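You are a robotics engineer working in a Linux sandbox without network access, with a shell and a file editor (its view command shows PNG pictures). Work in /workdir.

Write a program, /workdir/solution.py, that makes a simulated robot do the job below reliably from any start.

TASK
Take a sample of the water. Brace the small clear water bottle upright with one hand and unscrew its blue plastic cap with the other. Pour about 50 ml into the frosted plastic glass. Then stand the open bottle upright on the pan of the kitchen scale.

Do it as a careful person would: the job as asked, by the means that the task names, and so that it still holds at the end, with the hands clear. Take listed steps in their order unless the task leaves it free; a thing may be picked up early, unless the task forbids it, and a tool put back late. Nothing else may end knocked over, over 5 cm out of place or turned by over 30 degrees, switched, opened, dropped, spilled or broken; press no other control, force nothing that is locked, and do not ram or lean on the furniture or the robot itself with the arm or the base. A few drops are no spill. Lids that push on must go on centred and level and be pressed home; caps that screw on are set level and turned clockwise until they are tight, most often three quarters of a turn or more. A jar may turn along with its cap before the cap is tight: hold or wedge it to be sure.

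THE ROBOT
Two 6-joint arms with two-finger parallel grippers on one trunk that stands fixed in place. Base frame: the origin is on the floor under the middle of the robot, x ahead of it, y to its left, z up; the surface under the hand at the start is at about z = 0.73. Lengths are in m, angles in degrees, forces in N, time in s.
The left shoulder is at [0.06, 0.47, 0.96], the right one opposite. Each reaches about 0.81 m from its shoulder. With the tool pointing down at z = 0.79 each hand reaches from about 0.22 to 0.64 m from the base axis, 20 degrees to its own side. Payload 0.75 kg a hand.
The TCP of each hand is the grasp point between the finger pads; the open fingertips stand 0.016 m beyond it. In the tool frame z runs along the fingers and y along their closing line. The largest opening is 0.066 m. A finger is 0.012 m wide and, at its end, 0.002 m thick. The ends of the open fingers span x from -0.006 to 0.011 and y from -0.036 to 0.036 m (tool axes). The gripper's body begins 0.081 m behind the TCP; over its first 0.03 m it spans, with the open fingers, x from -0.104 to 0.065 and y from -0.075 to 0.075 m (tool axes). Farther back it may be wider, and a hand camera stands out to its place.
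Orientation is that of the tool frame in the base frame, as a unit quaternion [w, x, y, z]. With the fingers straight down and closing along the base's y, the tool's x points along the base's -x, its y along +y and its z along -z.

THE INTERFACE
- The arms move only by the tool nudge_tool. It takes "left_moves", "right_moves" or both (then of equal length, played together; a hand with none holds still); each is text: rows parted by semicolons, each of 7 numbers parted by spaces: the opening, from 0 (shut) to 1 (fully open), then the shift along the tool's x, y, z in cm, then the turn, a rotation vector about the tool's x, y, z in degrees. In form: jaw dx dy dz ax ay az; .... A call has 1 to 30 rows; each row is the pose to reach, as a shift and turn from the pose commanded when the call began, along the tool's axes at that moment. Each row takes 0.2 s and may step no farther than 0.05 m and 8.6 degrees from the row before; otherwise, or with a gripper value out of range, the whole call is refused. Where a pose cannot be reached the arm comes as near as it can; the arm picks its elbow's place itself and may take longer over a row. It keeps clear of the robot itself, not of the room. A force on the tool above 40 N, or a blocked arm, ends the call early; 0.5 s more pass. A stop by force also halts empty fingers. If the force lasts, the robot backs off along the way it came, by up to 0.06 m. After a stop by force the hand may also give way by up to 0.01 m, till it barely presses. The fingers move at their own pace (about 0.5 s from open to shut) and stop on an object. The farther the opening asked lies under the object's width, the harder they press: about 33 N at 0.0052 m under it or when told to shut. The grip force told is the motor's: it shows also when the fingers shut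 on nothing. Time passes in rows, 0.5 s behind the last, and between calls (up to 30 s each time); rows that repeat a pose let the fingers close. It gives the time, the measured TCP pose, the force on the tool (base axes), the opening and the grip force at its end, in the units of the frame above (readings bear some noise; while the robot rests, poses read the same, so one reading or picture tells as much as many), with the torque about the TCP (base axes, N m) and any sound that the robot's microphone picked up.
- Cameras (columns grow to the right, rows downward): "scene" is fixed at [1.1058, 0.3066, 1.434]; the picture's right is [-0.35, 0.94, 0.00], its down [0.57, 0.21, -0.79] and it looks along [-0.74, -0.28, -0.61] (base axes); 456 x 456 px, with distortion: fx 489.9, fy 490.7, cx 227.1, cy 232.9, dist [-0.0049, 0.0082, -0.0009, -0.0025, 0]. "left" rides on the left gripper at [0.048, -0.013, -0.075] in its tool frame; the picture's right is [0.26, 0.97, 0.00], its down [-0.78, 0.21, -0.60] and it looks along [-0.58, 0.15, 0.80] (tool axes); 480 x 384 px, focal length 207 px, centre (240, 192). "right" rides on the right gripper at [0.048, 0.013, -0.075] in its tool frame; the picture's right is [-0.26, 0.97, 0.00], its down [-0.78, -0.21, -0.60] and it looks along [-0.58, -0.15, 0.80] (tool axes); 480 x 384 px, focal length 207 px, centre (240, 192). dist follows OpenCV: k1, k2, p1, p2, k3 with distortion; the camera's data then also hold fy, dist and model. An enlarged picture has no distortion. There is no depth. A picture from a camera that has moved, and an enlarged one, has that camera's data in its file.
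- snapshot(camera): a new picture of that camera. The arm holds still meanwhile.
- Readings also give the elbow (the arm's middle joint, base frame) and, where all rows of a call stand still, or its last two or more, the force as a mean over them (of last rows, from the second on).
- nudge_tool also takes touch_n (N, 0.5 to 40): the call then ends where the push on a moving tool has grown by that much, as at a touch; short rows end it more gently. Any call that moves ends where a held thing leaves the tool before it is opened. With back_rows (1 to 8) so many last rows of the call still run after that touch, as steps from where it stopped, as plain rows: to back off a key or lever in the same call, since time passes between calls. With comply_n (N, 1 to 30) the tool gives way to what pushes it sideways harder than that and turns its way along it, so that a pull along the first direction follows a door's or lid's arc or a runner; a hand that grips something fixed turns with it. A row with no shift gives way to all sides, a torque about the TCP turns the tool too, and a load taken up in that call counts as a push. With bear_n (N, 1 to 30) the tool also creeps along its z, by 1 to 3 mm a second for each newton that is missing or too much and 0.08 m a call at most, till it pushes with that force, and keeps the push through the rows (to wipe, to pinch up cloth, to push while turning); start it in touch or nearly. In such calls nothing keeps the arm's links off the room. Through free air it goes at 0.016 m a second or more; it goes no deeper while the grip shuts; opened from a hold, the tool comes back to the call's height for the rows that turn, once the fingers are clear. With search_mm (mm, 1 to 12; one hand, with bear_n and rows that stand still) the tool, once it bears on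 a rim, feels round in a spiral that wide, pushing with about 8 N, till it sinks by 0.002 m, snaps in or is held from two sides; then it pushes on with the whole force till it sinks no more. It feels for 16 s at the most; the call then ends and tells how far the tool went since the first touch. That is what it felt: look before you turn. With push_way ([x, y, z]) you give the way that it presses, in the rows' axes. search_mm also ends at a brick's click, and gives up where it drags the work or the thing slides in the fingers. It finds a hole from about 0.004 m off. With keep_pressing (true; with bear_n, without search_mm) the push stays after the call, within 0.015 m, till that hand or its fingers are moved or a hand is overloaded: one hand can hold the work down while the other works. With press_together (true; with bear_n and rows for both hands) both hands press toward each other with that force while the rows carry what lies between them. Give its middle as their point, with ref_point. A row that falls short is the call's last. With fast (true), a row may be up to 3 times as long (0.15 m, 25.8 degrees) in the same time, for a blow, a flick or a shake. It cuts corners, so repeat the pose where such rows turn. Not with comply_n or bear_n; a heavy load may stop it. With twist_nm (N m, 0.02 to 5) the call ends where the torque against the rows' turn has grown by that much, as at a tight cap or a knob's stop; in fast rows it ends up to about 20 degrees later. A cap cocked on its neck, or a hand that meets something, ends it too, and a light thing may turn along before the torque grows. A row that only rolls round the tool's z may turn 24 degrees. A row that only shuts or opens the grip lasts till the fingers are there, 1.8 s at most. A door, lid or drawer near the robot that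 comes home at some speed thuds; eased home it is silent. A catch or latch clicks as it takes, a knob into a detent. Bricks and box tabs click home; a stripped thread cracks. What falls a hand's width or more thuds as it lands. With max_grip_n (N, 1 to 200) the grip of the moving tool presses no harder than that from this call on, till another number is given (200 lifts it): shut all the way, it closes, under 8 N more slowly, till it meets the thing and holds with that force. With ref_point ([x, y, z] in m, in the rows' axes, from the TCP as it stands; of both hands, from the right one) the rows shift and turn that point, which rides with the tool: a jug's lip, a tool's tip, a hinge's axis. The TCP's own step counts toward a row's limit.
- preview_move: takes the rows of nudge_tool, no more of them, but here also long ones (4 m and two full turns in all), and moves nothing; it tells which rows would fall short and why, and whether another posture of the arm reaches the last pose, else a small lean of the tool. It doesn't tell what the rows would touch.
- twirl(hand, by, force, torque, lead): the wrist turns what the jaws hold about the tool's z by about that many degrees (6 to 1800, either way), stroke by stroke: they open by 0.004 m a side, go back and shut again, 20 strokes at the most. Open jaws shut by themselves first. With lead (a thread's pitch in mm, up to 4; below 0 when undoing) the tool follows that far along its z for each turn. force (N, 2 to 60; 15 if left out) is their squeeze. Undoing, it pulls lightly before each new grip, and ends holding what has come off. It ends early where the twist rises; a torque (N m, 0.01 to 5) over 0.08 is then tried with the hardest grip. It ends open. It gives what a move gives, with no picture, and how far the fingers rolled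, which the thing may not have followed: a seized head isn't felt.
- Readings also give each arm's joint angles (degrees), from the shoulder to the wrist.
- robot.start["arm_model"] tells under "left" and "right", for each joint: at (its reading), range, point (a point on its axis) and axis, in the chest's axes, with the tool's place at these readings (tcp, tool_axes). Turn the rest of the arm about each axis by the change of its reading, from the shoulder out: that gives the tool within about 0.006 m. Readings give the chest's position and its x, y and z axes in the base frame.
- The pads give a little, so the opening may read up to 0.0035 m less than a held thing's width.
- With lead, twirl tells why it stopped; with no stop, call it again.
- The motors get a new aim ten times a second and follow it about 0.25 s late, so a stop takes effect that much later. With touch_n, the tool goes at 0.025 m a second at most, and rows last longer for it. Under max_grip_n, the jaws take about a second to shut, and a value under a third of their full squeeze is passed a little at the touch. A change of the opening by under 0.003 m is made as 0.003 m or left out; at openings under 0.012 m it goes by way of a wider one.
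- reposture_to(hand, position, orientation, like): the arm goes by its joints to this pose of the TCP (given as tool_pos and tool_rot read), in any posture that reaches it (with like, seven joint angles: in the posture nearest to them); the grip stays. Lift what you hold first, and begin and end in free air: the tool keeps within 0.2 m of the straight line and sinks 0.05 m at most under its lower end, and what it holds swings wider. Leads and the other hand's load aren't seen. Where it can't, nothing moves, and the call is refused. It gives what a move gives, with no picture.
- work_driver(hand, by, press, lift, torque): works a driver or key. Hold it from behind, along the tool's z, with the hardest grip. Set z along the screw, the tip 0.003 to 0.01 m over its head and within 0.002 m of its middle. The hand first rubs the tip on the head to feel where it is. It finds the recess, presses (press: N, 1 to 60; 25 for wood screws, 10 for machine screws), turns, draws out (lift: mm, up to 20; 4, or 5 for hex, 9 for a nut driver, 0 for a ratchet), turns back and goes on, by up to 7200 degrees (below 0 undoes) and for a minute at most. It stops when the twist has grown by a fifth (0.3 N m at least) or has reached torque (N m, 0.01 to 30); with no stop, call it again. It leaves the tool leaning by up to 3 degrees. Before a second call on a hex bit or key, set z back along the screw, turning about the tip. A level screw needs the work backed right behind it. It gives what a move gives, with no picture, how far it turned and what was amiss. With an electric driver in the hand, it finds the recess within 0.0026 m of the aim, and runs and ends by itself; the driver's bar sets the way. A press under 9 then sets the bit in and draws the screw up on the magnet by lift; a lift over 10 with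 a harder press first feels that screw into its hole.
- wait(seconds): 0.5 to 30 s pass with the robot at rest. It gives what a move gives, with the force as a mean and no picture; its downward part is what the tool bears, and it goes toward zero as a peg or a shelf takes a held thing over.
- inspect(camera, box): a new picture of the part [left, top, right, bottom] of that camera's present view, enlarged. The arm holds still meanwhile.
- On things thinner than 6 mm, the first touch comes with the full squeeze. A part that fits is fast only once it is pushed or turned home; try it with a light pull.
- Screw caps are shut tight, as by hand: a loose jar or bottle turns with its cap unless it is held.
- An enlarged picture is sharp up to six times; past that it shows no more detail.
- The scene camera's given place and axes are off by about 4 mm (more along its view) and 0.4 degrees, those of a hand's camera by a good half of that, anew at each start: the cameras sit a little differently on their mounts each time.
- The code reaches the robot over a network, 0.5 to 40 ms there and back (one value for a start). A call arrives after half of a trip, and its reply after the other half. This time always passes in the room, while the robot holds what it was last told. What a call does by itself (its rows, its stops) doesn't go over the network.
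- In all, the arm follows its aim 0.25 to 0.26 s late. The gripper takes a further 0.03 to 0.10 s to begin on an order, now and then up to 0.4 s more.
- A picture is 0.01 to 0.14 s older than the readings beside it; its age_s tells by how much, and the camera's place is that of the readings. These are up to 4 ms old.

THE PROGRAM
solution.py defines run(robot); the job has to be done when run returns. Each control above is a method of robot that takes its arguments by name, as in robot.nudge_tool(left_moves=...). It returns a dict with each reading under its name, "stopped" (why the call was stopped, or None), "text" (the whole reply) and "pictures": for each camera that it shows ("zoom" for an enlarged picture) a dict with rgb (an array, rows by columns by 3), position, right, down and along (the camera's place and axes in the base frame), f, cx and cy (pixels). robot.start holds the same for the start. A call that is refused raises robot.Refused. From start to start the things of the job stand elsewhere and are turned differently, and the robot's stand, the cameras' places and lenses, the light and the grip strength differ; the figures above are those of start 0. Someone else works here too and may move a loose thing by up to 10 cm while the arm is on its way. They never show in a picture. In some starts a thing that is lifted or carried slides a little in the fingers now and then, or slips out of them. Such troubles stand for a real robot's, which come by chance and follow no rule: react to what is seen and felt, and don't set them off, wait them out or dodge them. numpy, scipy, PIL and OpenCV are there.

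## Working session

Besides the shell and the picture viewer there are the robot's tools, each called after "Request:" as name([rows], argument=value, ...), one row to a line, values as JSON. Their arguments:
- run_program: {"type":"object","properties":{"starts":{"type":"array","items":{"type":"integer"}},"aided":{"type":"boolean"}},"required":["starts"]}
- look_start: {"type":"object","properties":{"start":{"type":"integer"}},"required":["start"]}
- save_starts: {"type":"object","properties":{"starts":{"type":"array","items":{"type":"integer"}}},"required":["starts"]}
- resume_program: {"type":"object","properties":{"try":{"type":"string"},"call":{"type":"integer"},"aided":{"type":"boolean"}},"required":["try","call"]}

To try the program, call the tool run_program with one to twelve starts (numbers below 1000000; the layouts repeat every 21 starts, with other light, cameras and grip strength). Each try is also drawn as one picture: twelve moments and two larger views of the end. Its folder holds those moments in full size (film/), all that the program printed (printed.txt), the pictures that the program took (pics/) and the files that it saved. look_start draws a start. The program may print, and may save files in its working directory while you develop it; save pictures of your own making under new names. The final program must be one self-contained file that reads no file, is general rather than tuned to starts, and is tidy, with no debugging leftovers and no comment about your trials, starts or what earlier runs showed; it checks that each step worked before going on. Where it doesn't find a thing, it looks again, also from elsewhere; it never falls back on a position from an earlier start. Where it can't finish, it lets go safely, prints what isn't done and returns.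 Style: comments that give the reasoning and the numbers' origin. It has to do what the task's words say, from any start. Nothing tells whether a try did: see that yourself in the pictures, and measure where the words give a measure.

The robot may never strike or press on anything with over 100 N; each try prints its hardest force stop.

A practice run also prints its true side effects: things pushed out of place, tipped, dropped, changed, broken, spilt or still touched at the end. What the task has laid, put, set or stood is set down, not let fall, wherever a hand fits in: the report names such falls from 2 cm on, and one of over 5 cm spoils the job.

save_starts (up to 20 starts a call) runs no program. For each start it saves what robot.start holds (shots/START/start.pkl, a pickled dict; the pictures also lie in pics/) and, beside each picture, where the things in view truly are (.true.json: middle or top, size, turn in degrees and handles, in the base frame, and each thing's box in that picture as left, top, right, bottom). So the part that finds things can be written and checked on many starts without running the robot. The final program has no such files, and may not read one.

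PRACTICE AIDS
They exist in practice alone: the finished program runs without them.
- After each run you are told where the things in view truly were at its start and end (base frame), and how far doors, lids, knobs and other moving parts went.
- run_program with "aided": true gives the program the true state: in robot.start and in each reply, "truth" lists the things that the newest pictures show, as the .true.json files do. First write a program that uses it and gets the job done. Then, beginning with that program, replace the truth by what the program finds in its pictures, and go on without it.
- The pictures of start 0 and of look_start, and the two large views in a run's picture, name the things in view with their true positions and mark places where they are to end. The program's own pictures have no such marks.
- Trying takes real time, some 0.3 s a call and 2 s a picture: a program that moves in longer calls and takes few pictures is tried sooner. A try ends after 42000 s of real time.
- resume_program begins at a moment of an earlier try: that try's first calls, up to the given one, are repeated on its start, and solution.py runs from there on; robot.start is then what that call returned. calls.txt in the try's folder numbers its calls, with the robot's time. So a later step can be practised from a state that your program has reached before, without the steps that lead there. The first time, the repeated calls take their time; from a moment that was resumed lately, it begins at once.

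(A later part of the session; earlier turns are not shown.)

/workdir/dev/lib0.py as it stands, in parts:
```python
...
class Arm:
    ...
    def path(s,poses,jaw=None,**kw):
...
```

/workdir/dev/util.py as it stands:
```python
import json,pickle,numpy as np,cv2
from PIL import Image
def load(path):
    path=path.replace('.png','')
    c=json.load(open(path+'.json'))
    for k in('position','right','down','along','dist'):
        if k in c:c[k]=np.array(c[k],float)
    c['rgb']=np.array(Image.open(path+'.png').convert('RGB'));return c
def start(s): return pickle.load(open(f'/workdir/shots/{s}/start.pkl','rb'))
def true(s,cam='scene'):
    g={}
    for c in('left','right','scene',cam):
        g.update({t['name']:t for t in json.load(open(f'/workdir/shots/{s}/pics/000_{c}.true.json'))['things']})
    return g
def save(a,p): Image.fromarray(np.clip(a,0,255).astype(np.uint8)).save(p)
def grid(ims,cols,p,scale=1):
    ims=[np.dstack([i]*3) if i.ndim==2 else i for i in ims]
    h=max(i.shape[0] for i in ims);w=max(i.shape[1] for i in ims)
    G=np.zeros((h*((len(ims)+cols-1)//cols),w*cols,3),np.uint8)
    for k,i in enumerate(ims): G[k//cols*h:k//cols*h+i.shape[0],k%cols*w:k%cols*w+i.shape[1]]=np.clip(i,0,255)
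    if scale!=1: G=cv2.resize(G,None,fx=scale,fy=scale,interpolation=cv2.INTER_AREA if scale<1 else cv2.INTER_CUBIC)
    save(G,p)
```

```bash
cd /workdir && grep -n "^def \|^class \|    def " src/g_job.py && sed -n 300,608p src/g_job.py
```

```text
20:def on_table(point, height=0.0):
24:class Job:
25:    def __init__(self, robot):
35:    def look_round(self):
47:    def grip_pose(self, foot, azimuth, back=0.0, rise=0.0):
51:    def way_in(self, table, foot, spare):
66:    def approach(self, table, cap, wanted):
74:    def overstretch(self, point):
77:    def work_spot(self, table):
95:    def take_cap(self, pitch, roll, force):
121:    def holds_cap(self):
124:    def move_bottle(self, spot):
153:    def level_left_hand(self, azimuth):
159:    def sight_label(self, foot, half=0.025):
164:    def close_on_bottle(self, foot, azimuth):
185:    def grip_bottle(self, azimuth):
205:    def brace(self):
227:    def unscrew(self):
255:    def lay_cap_down(self):
274:    def leave_cap(self, spot):
291:    def cap_came_up(self):
300:    def standing(self, foot, azimuth, plumb=1.0):
306:    def held_foot(self):
310:    def carry(self, foot, azimuth, step=0.016, free=True):
318:    def check_hold(self):
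323:    def drawn_in(self, foot):
329:    def take_anew(self):
342:    def lift(self):
361:    def set_down(self, foot, azimuth):
374:    def let_go_of_bottle(self):
380:    def put_back(self):
394:    def withdraw(self):
401:    def load(self):
405:    def pouring(self, plan, tilt):
416:    def beside_glass(self, plan):
420:    def plan_pour(self):
443:    def lookout(self, plan):
471:    def pour(self):
500:    def tip_back(self, plan, tilt):
507:    def tip_on(self, plan, tilt):
529:    def fill(self, plan):
542:    def stand_on_scale(self):
566:    def give_up(self):
568:        def clear_right_hand():
574:        def clear_left_hand():
586:def persist(step, tries=5):
596:def run(robot):
    def standing(self, foot, azimuth, plumb=1.0):
        """The left tool's pose for the bottle's foot at a place, with this share of its lean taken out."""
        axes = tool_axes(azimuth, GRIP_PITCH)
        axes = rotation(plumb * Rotation.align_vectors([UP], [axes @ self.hold.axis])[0].as_rotvec()) @ axes
        return foot - axes @ self.hold.foot, axes

    def held_foot(self):
        place, axes = self.left.pose()
        return place + axes @ self.hold.foot

    def carry(self, foot, azimuth, step=0.016, free=True):
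        """Move the open bottle, as plumb as the wrist can make it. At 8 cm a second the water stays calm."""
        for plumb in (1.0, 0.7, 0.4):
            with contextlib.suppress(Unreachable):
                self.left.move(*self.standing(foot, azimuth, plumb), step=step, turn=4, free=free)
                return
        self.left.move(*self.standing(foot, azimuth, 0.0), step=step, turn=4, free=free)

    def check_hold(self):
        self.hold.update()
        if not self.hold.firm:
            raise Interrupted("the bottle has slipped")

    def drawn_in(self, foot):
        """The place toward the left shoulder where lifting gets easy, or as far as the table is bare."""
        way = foot - np.linspace(0, self.overstretch(foot), 8)[:, None] * heading(self.left.bearing(foot))
        bare = np.append(FreeTable(self.bench).room(way[1:]) > BOTTLE_RADIUS + 0.012, False)
        return way[np.argmin(bare)]

    def take_anew(self):
        """Find the open bottle where it left the hand, if need be from other sides, and take it."""
        table = FreeTable(self.bench)
        for swivel, half in ((0, 0.05), (0, 0.11), (15, 0.11), (-15, 0.11)):
            with contextlib.suppress(Unreachable):
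                self.left.move(*self.grip_pose(self.spot, self.azimuth + swivel, 0.13, 0.03), step=0.02)
                self.left.settle(0.003)
                foot = self.sight_label(self.spot, half)
                azimuth = None if foot is None else self.way_in(table, foot, spare=4)[0]
                if azimuth is not None and self.close_on_bottle(foot, azimuth):
                    return
        raise Unfinished("the bottle does not stand where it left the hand")

    def lift(self):
        """Raise the open bottle, looking at its seat on the way, and take it anew if it has slipped."""
        for _ in range(6):
            if self.hold is None:
                self.take_anew()
            try:
                self.check_hold()
                for height in (0.03, HIGH_CARRY):
                    foot = self.held_foot()
                    if foot[2] < TABLE + height - 0.01:
                        self.carry(on_table(self.drawn_in(foot), height), azimuth_of(self.left.pose()[1][:, 2]))
                        self.left.settle(0.004)
                        self.check_hold()
                return
            except Interrupted as trouble:
                print("taking the bottle anew:", trouble)
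                self.put_back()
        raise Unfinished("the bottle cannot be lifted in a firm hold")

    def set_down(self, foot, azimuth):
        """Lower the bottle till its foot bears, which holds the tool back above its aim, and let go."""
        arm = self.left
        if self.held_foot()[2] - foot[2] > 0.03:
            self.carry(foot + UP * 0.025, azimuth)
            arm.settle(0.002)
        for depth in np.arange(SINK, 0.045, SINK):
            self.carry(foot - UP * depth, azimuth, step=0.004, free=False)
            arm.sink()
            if arm.off_aim()[2] > SINK / 2:
                break
        self.let_go_of_bottle()

    def let_go_of_bottle(self):
        """Open the left hand and draw it straight back, as the fingers clear the wall by only 2 mm."""
        self.left.release()
        self.hold = None
        self.left.shift(-0.09 * heading(azimuth_of(self.left.pose(self.left.aim)[1][:, 2])) + UP * 0.005, step=0.008)

    def put_back(self):
        """Stand the bottle where it was taken from; or, if it has dropped out, note where to look for it."""
        self.hold.update()
        foot = self.held_foot()
        if self.left.gap < MOUTH_RADIUS:
            self.spot = on_table(foot, SCALE_HEIGHT * (gap_on_table(foot, self.where("scale")) < SCALE_WIDTH / 2))
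            self.azimuth = azimuth_of(self.left.pose()[1][:, 2])
            self.let_go_of_bottle()
            return
        if gap_on_table(foot, self.spot) > 0.03:
            for place in (foot, self.spot):
                self.carry(on_table(place, HIGH_CARRY), self.azimuth)
        self.set_down(self.spot, self.azimuth)

    def withdraw(self):
        """Take the empty left hand up and back, clear of everything."""
        place, axes = self.left.pose(self.left.aim)
        self.left.move(on_table(place - 0.04 * axes[:, 2], SAFE_HEIGHT - TABLE))

    # ------------------------------------------------------------------ pouring

    def load(self):
        """Points of the left hand and round the held bottle's foot, in the tool's axes."""
        return np.vstack([HAND, self.hold.foot + ring(BOTTLE_RADIUS, count=16) @ self.standing(UP, 0.0)[1]])

    def pouring(self, plan, tilt):
        """The left tool's pose for the bottle tilted by so much with its lip over the glass."""
        way = heading(plan.toward)
        turn = rotation(np.cross(UP, way) * np.radians(tilt))
        axes = turn @ self.standing(UP, plan.azimuth)[1]
        lip = axes @ self.hold.mouth() + turn @ way * MOUTH_RADIUS
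        # The lip keeps 26 mm above the rim, or as much more as keeps hand and foot above the plan's
        # floor. It stops short of the middle by what the stream arcs forward, at 0.09 m/s.
        fall = max(0.026, plan.floor + lip[2] - (self.load() @ axes[2]).min() - GLASS_HEIGHT)
        return on_table(self.where("glass"), GLASS_HEIGHT + fall) - way * 0.09 * np.sqrt(2 * fall / 9.81) - lip, axes

    def beside_glass(self, plan):
        """The foot's place and the tool's azimuth from which the bottle is tipped."""
        return on_table(self.where("glass"), HIGH_CARRY) - 0.075 * heading(plan.toward), plan.azimuth

    def plan_pour(self):
        """A way to pour that clears everything with the lip low, and the right arm's joints to watch it.

        The bottle tips to the hand's right, by a roll of the wrist, and lies on the lower finger.
        Tipping it forward as well raises the gripper's rail, but only the pads' friction holds it that
        way, and from about 30 degrees on it would swivel between them.
        """
        table, glass, load, choices = FreeTable(self.bench), self.where("glass"), self.load(), []
        for swivel, forward, floor in itertools.product(range(-36, 61, 12), (0, 12), (0.033, 0.048, 0.065)):
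            azimuth = self.left.bearing(glass) + swivel
            plan = Plan(azimuth - 90 + forward, azimuth, floor)
            poses = [self.pouring(plan, tilt) for tilt in (START_TILT, 55, 70, 85, LAST_TILT)]
            room = min(table.clearance(place + load @ axes.T) for place, axes in poses)
            if room > 0.012:
                toll = 0.3 * poses[3][0][2] + 0.00005 * abs(swivel) + 0.0002 * forward
                choices.append((min(room, 0.015) - toll, plan, [self.standing(*self.beside_glass(plan))] + poses))
        for _, plan, poses in sorted(choices, key=lambda choice: -choice[0]):
            if self.left.solve(poses, self.left.posture(glass, -50), spare=8):
                lookout = self.lookout(plan)
                if lookout is not None:
                    return plan, lookout
        raise Unfinished("the hands cannot pour and watch where the glass stands")

    def lookout(self, plan):
        """Joints that give the right camera a clear view of the glass past the left hand; or None.

        From 53 degrees above, the opening shows the far wall right down to the floor. For a far
        glass the hand has to point forward, and then rolls to turn its camera down.
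        """
        arm, choices = self.right, []
        middle = on_table(self.where("glass"), 0.03)
        poses = [self.standing(*self.beside_glass(plan))]
        poses += [self.pouring(plan, tilt) for tilt in (START_TILT, 60, 80, 90)]
        left = cKDTree(np.vstack([place + HAND @ axes.T for place, axes in poses]))
        for swivel, pitch, roll in itertools.product(range(-20, 61, 10), range(90, 10, -10), (0, -90, 90, -160, 160)):
            sight = tool_axes(arm.bearing(middle) + swivel, 53)[:, 2]
            eye = middle - 0.36 * sight
            axes = tool_axes(arm.bearing(eye), pitch) @ rotation(UP * np.radians(roll))
            place = eye - axes @ arm.eye
            view = np.linalg.norm(np.cross(left.data - middle, sight), axis=1).min()
            if view > 0.025 and sight @ axes @ arm.eye_axes[:, 2] > np.cos(np.radians(33)):
                apart = left.query(place + HAND @ axes.T)[0].min()
                toll = 0.0001 * abs(swivel) + 0.00002 * (90 - pitch + abs(roll))
                if apart > 0.035:
                    choices.append((min(view, 0.045) + min(apart, 0.06) - toll, place, axes, roll))
        for spare, (_, place, axes, roll) in itertools.product((30, 4), sorted(choices, key=lambda choice: -choice[0])):
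            path = arm.solve([(place, axes)], arm.posture(place, 60, roll), spare)
            if path and self.bench.in_sight(arm, path[0], "glass"):
                return path[0]
        return None

    def pour(self):
        """Bring the bottle and the right camera to the glass, fill that, and right the bottle again."""
        bench = self.bench
        if self.gauge.volume > ENOUGH_ML:
            return
        self.lift()
        bench.search("scene", "glass")
        glass, (plan, lookout) = self.where("glass"), self.plan_pour()
        self.carry(*self.beside_glass(plan))
        try:
            self.right.glide(lookout)
            self.right.settle(0.004)
            if not bench.search("right", "glass"):
                bench.locate("glass", (self.right,))
                raise Interrupted("the glass was not under the bottle")
            if gap_on_table(self.where("glass"), glass) > 0.015:
                raise Interrupted("the glass has moved")
            self.check_hold()
            try:
                self.left.move(*self.pouring(plan, START_TILT), step=0.012, turn=5)
                self.left.settle(0.003)
                self.gauge.aim()
                print(f"poured {self.fill(plan):.0f} ml")
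            finally:
                self.tip_back(plan, START_TILT)
                self.carry(*self.beside_glass(plan))
        finally:
            bench.park(self.right)

    def tip_back(self, plan, tilt):
        """Come back to this tilt by 7 degrees a row, with the lip kept over the glass for the last drops."""
        now = np.degrees(np.arccos(min(1.0, (self.left.pose(self.left.aim)[1] @ self.hold.axis)[2])))
        if now > tilt + 1:
            tilts = np.linspace(now, tilt, int(np.ceil((now - tilt) / 7.5)) + 1)[1:]
            self.left.follow([self.pouring(plan, each) for each in tilts], hold=0)

    def tip_on(self, plan, tilt):
        """Tip on from this tilt, step by step, till the water is about to reach the mark; returns that tilt.

        Past the first drops each degree lets up to 15 ml more out, and 4 degrees give 10 ml a second.
        """
        stepped, flow = self.bench.now, 0.0
        while tilt < LAST_TILT:
            if flow < 1:
                self.check_hold()
                self.hold.sight_mouth()
            volume, flow = self.gauge.read()
            missing = SAMPLE_ML - volume
            if missing < 2 + flow * STOP_LAG:  # running water reads about 2 ml low
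                return tilt
            if (flow < 1 and volume < 3) or (missing > 3 * flow and self.bench.now > stepped + 1.2):
                tilt += 2 if missing > 25 and tilt < FINE_TILT else 1 if missing > 12 else 0.5
                self.left.follow([self.pouring(plan, tilt)], hold=0)
                stepped = self.bench.now
            else:
                self.bench.pause(0.1)
        raise Unfinished(f"the bottle gave only {self.gauge.volume:.0f} ml")

    def fill(self, plan):
        """Pour, read the calm water, and top it up if it falls short; returns the ml."""
        tilt = START_TILT
        for slack in range(6):  # it gets less particular with each top-up
            tilt = max(self.tip_on(plan, tilt) - 14, START_TILT - 10)  # far enough back to stop the stream at once
            self.tip_back(plan, tilt)
            volume = self.gauge.at_rest()
            if volume > ENOUGH_ML - slack:
                return volume
        raise Unfinished(f"the glass holds only {volume:.0f} ml")

    # ------------------------------------------------------------------ finishing

    def stand_on_scale(self):
        bench = self.bench
        self.lift()
        try:
            bench.locate("scale", (self.right,))
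        except Lost:
            print("the left arm hides the scale; going by where it was last seen")
        pan = self.where("scale")
        azimuth = self.way_in(FreeTable(bench), pan, spare=4)[0]
        if azimuth is None:
            raise Unfinished("the left hand has no way to the scale")
        self.carry(on_table(pan, HIGH_CARRY), azimuth)
        self.check_hold()
        bench.sight("scene", "scale", half=0.11)
        if gap_on_table(self.where("scale"), pan) > 0.015:
            raise Interrupted("the scale has moved")
        self.spot, self.azimuth = self.where("scale"), azimuth
        self.set_down(self.spot, azimuth)
        self.left.move(*self.grip_pose(self.spot, azimuth, 0.09))
        foot = self.sight_label(self.spot)
        self.withdraw()
        if foot is None:
            raise Unfinished("the bottle is not seen upright on the pan")

    def give_up(self):
        """Set down whatever is held and take the hands away, as far as that can be done."""
        def clear_right_hand():
            if self.hold and self.holds_cap():
                self.lay_cap_down()
            self.right.release()
            self.bench.park(self.right)

        def clear_left_hand():
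            if self.hold:
                self.put_back()
            self.withdraw()

        for step in (clear_right_hand, clear_left_hand):
            try:
                persist(step)
            except Unfinished as trouble:
                print("a hand could not be cleared:", trouble)


def persist(step, tries=5):
    """Do a step, and begin it again whenever it is interrupted."""
    for _ in range(tries - 1):
        try:
            return step()
        except Interrupted as trouble:
            print("trying again:", trouble)
    return step()


def run(robot):
    job = Job(robot)
    steps = {"finding the things": job.look_round, "bracing the bottle": job.brace,
             "unscrewing the cap": job.unscrew, "laying the cap down": job.lay_cap_down,
             "pouring the sample": job.pour, "standing the bottle on the scale": job.stand_on_scale}
    for done, step in enumerate(steps.values()):
        try:
            persist(step)
        except Exception as trouble:  # whatever went wrong, the bottle must not stay in the air
            print(f"giving up: {trouble}. Not done: {', '.join(list(steps)[done:])}")
            job.give_up()
            return
    print("done")
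```

```bash
cd /workdir && cat > /tmp/seq2.py <<'EOF'
import sys,glob,json,cv2,numpy as np; sys.path.insert(0,'dev')
from util import grid
d=sys.argv[1]; ims=[]
for n in sys.argv[2:]:
    f=glob.glob(f'{d}/pics/{int(n):03d}_*.png')[0]
    im=cv2.resize(cv2.imread(f),(480,480))[...,::-1].astype(float)
    im=np.uint8(np.clip((im-np.percentile(im,3))*255/(np.percentile(im,99)-np.percentile(im,3)),0,255)).copy()
    cv2.putText(im,f.split('/')[-1][:-4],(5,20),0,.6,(255,255,0),2); ims.append(im)
grid(ims,4,'/tmp/s.png',1.0)
EOF
python /tmp/seq2.py runs/055_start315 259 263 268 269 270 271 272 273 275 276 277 279; ls runs/055_start314/film; sed -n 1,20p src/g_job.py; tail -75 runs/055_start315/calls.txt | head -50 | cut -c1-150
```

```text
00_0s.png
01_18s.png
02_41s.png
03_64s.png
04_83s.png
05_103s.png
06_130s.png
07_154s.png
08_182s.png
09_220s.png
10_260s.png
11_306s.png
# ---------------------------------------------------------------------------------- the job

BODY_FORCE, CAP_FORCE = 28, 25  # N: enough for a hand-tight cap, and the bottle's thin wall still springs back
GRIP_HEIGHT = 0.105  # on the label, as near the water's middle as the camera below the hand allows
GRIP_PITCH = 10  # takes the wrist 2 cm over the glass, should that stand behind the hand
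CAP_REACH = 0.011  # the cap's middle beyond the TCP, so that the fingertips miss the neck's ring
LOW_CARRY = 0.013  # of the shut bottle's foot: just clear, since it hangs by its cap alone
HIGH_CARRY = 0.1  # of the open bottle's foot: 3 cm over the glass
EASY_STRETCH = 0.66  # from the left shoulder; 5 cm farther out it can stall under the full bottle
START_TILT, LAST_TILT = 40, 100  # a nearly full bottle begins to pour at 50, an empty one ends at 100
FINE_TILT = 76  # from here on the water's surface is over 70 cm2, so that small steps are needed
ENOUGH_ML = SAMPLE_ML - 4  # the least that can be added is about 8 ml
SINK = 0.006  # a thing is set down this far past where it should bear; the soft arm then presses with a few N
STOP_LAG = 0.5  # s that water still comes: the arm's delay of 0.25, tipping back, and the fall

# A pour: the azimuth that the bottle tips toward, the tool's before it tips, and the least height of both.
Plan = collections.namedtuple("Plan", "toward azimuth floor")


def on_table(point, height=0.0):
235 228.4 s snapshot
236 228.6 s inspect
237 228.7 s inspect
238 229.5 s nudge_tool
239 229.5 s snapshot
240 229.7 s inspect
241 229.8 s inspect
242 230.0 s inspect
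243 230.1 s inspect
244 230.3 s inspect
245 230.4 s inspect
246 230.5 s inspect
247 231.3 s nudge_tool
248 231.3 s inspect
249 231.4 s inspect
250 231.6 s inspect
251 231.7 s inspect
252 231.9 s inspect
253 232.0 s inspect
254 232.2 s inspect
255 232.3 s inspect
256 232.4 s inspect
257 233.2 s nudge_tool
258 233.2 s inspect
259 233.3 s inspect
260 233.5 s inspect
261 233.6 s inspect
262 233.8 s inspect
263 233.9 s inspect
264 234.0 s inspect
265 234.2 s inspect
266 234.3 s inspect
267 234.4 s inspect
268 234.6 s inspect
269 234.7 s inspect
270 234.9 s inspect
271 235.0 s inspect
272 235.2 s inspect
273 235.3 s inspect
274 235.4 s inspect
275 235.6 s inspect
276 235.7 s inspect
277 235.8 s inspect
278 236.0 s inspect
279 236.1 s inspect
280 236.3 s inspect
281 236.4 s inspect
282 236.5 s inspect
283 236.7 s inspect
284 236.8 s inspect
```

View /tmp/s.png

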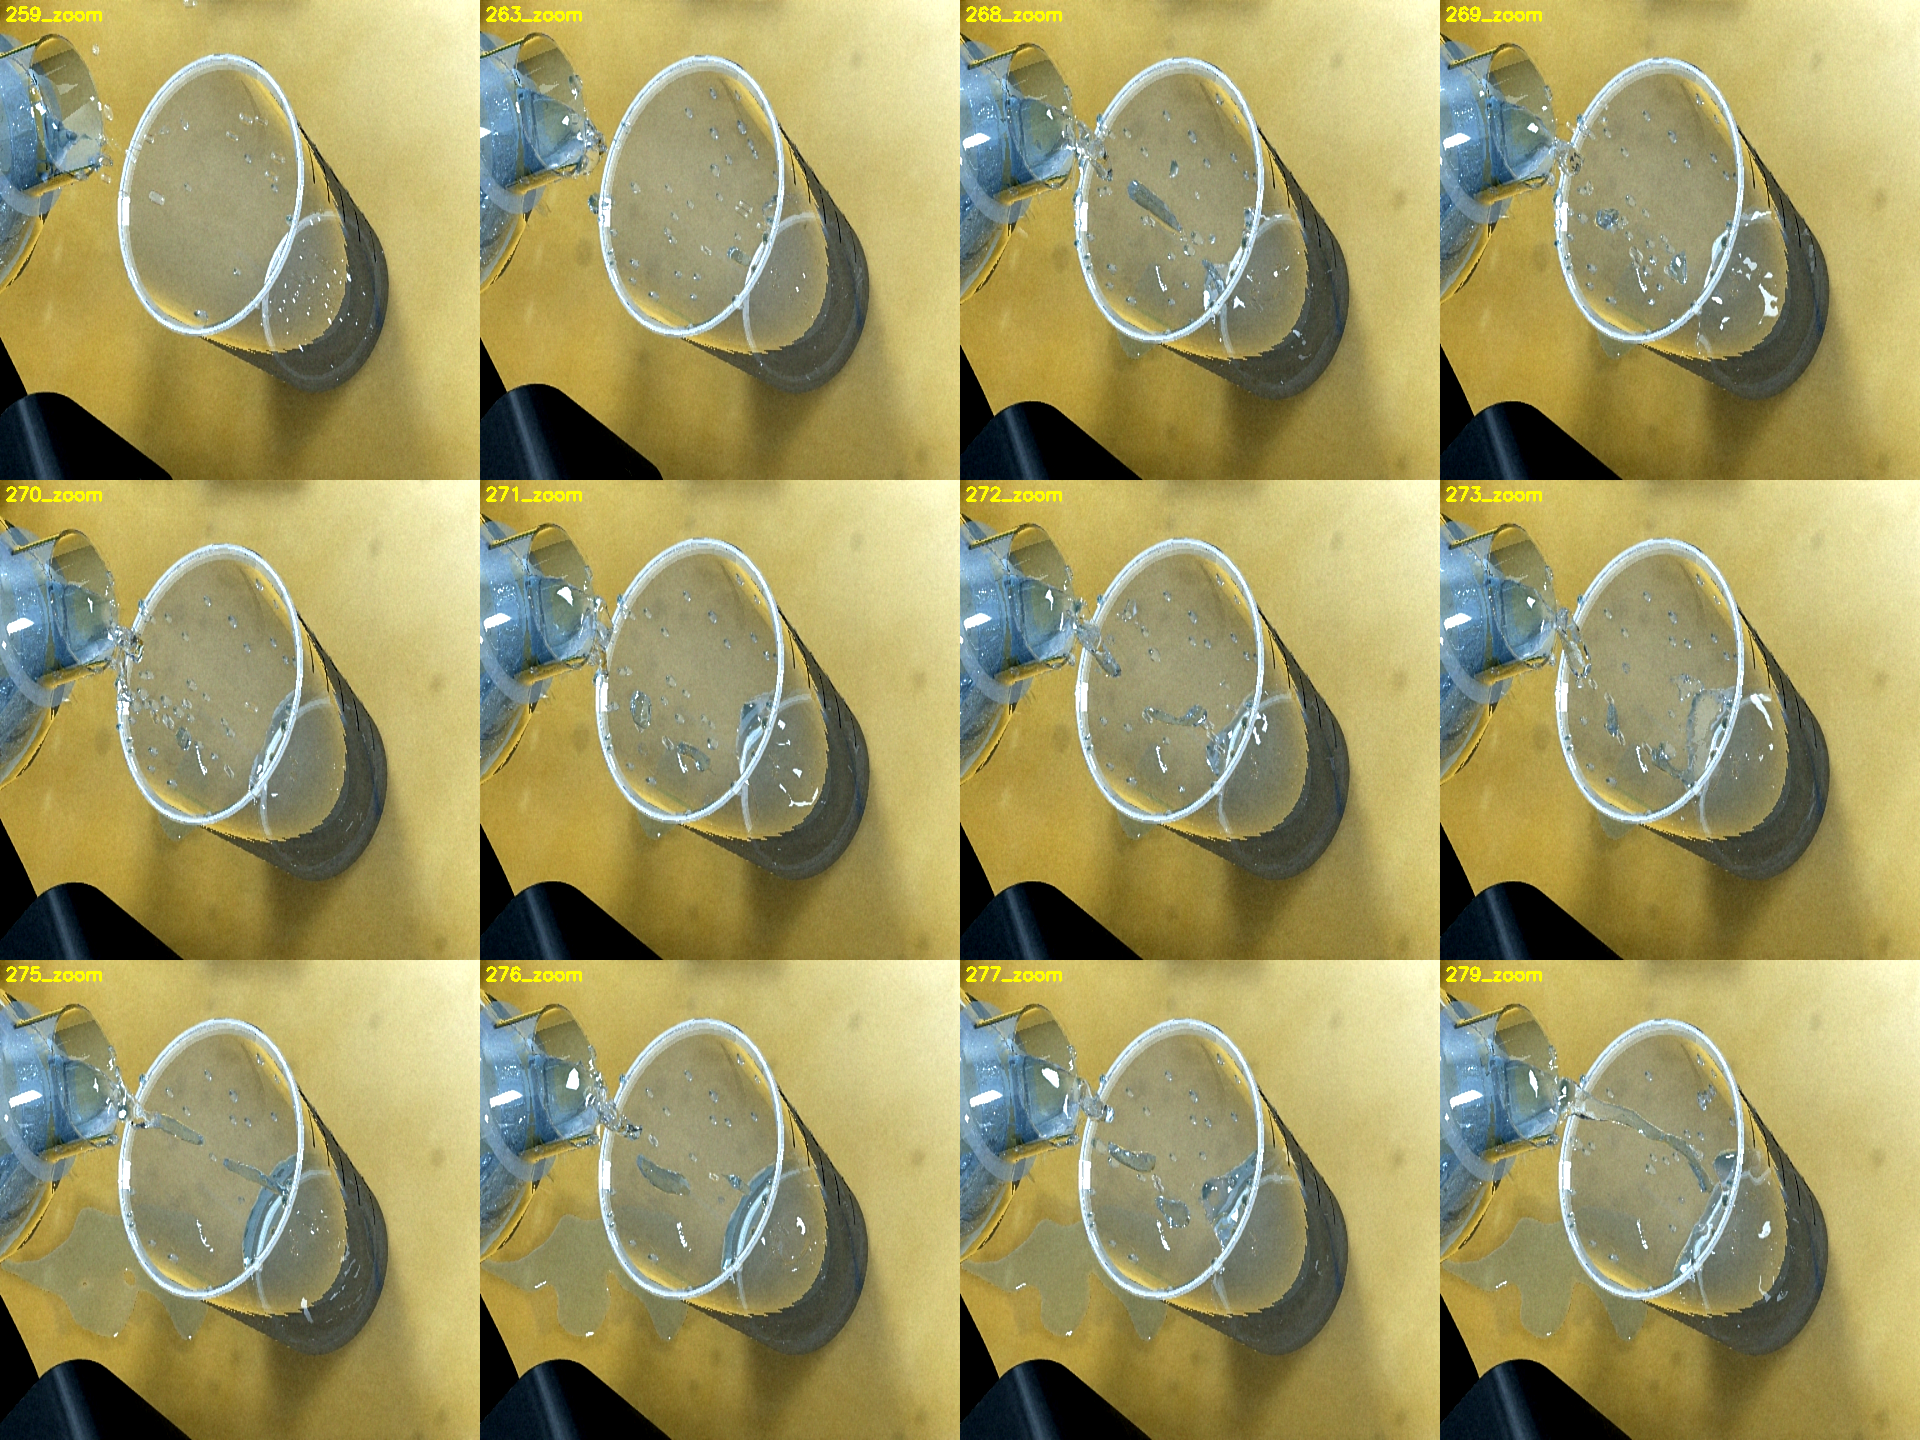

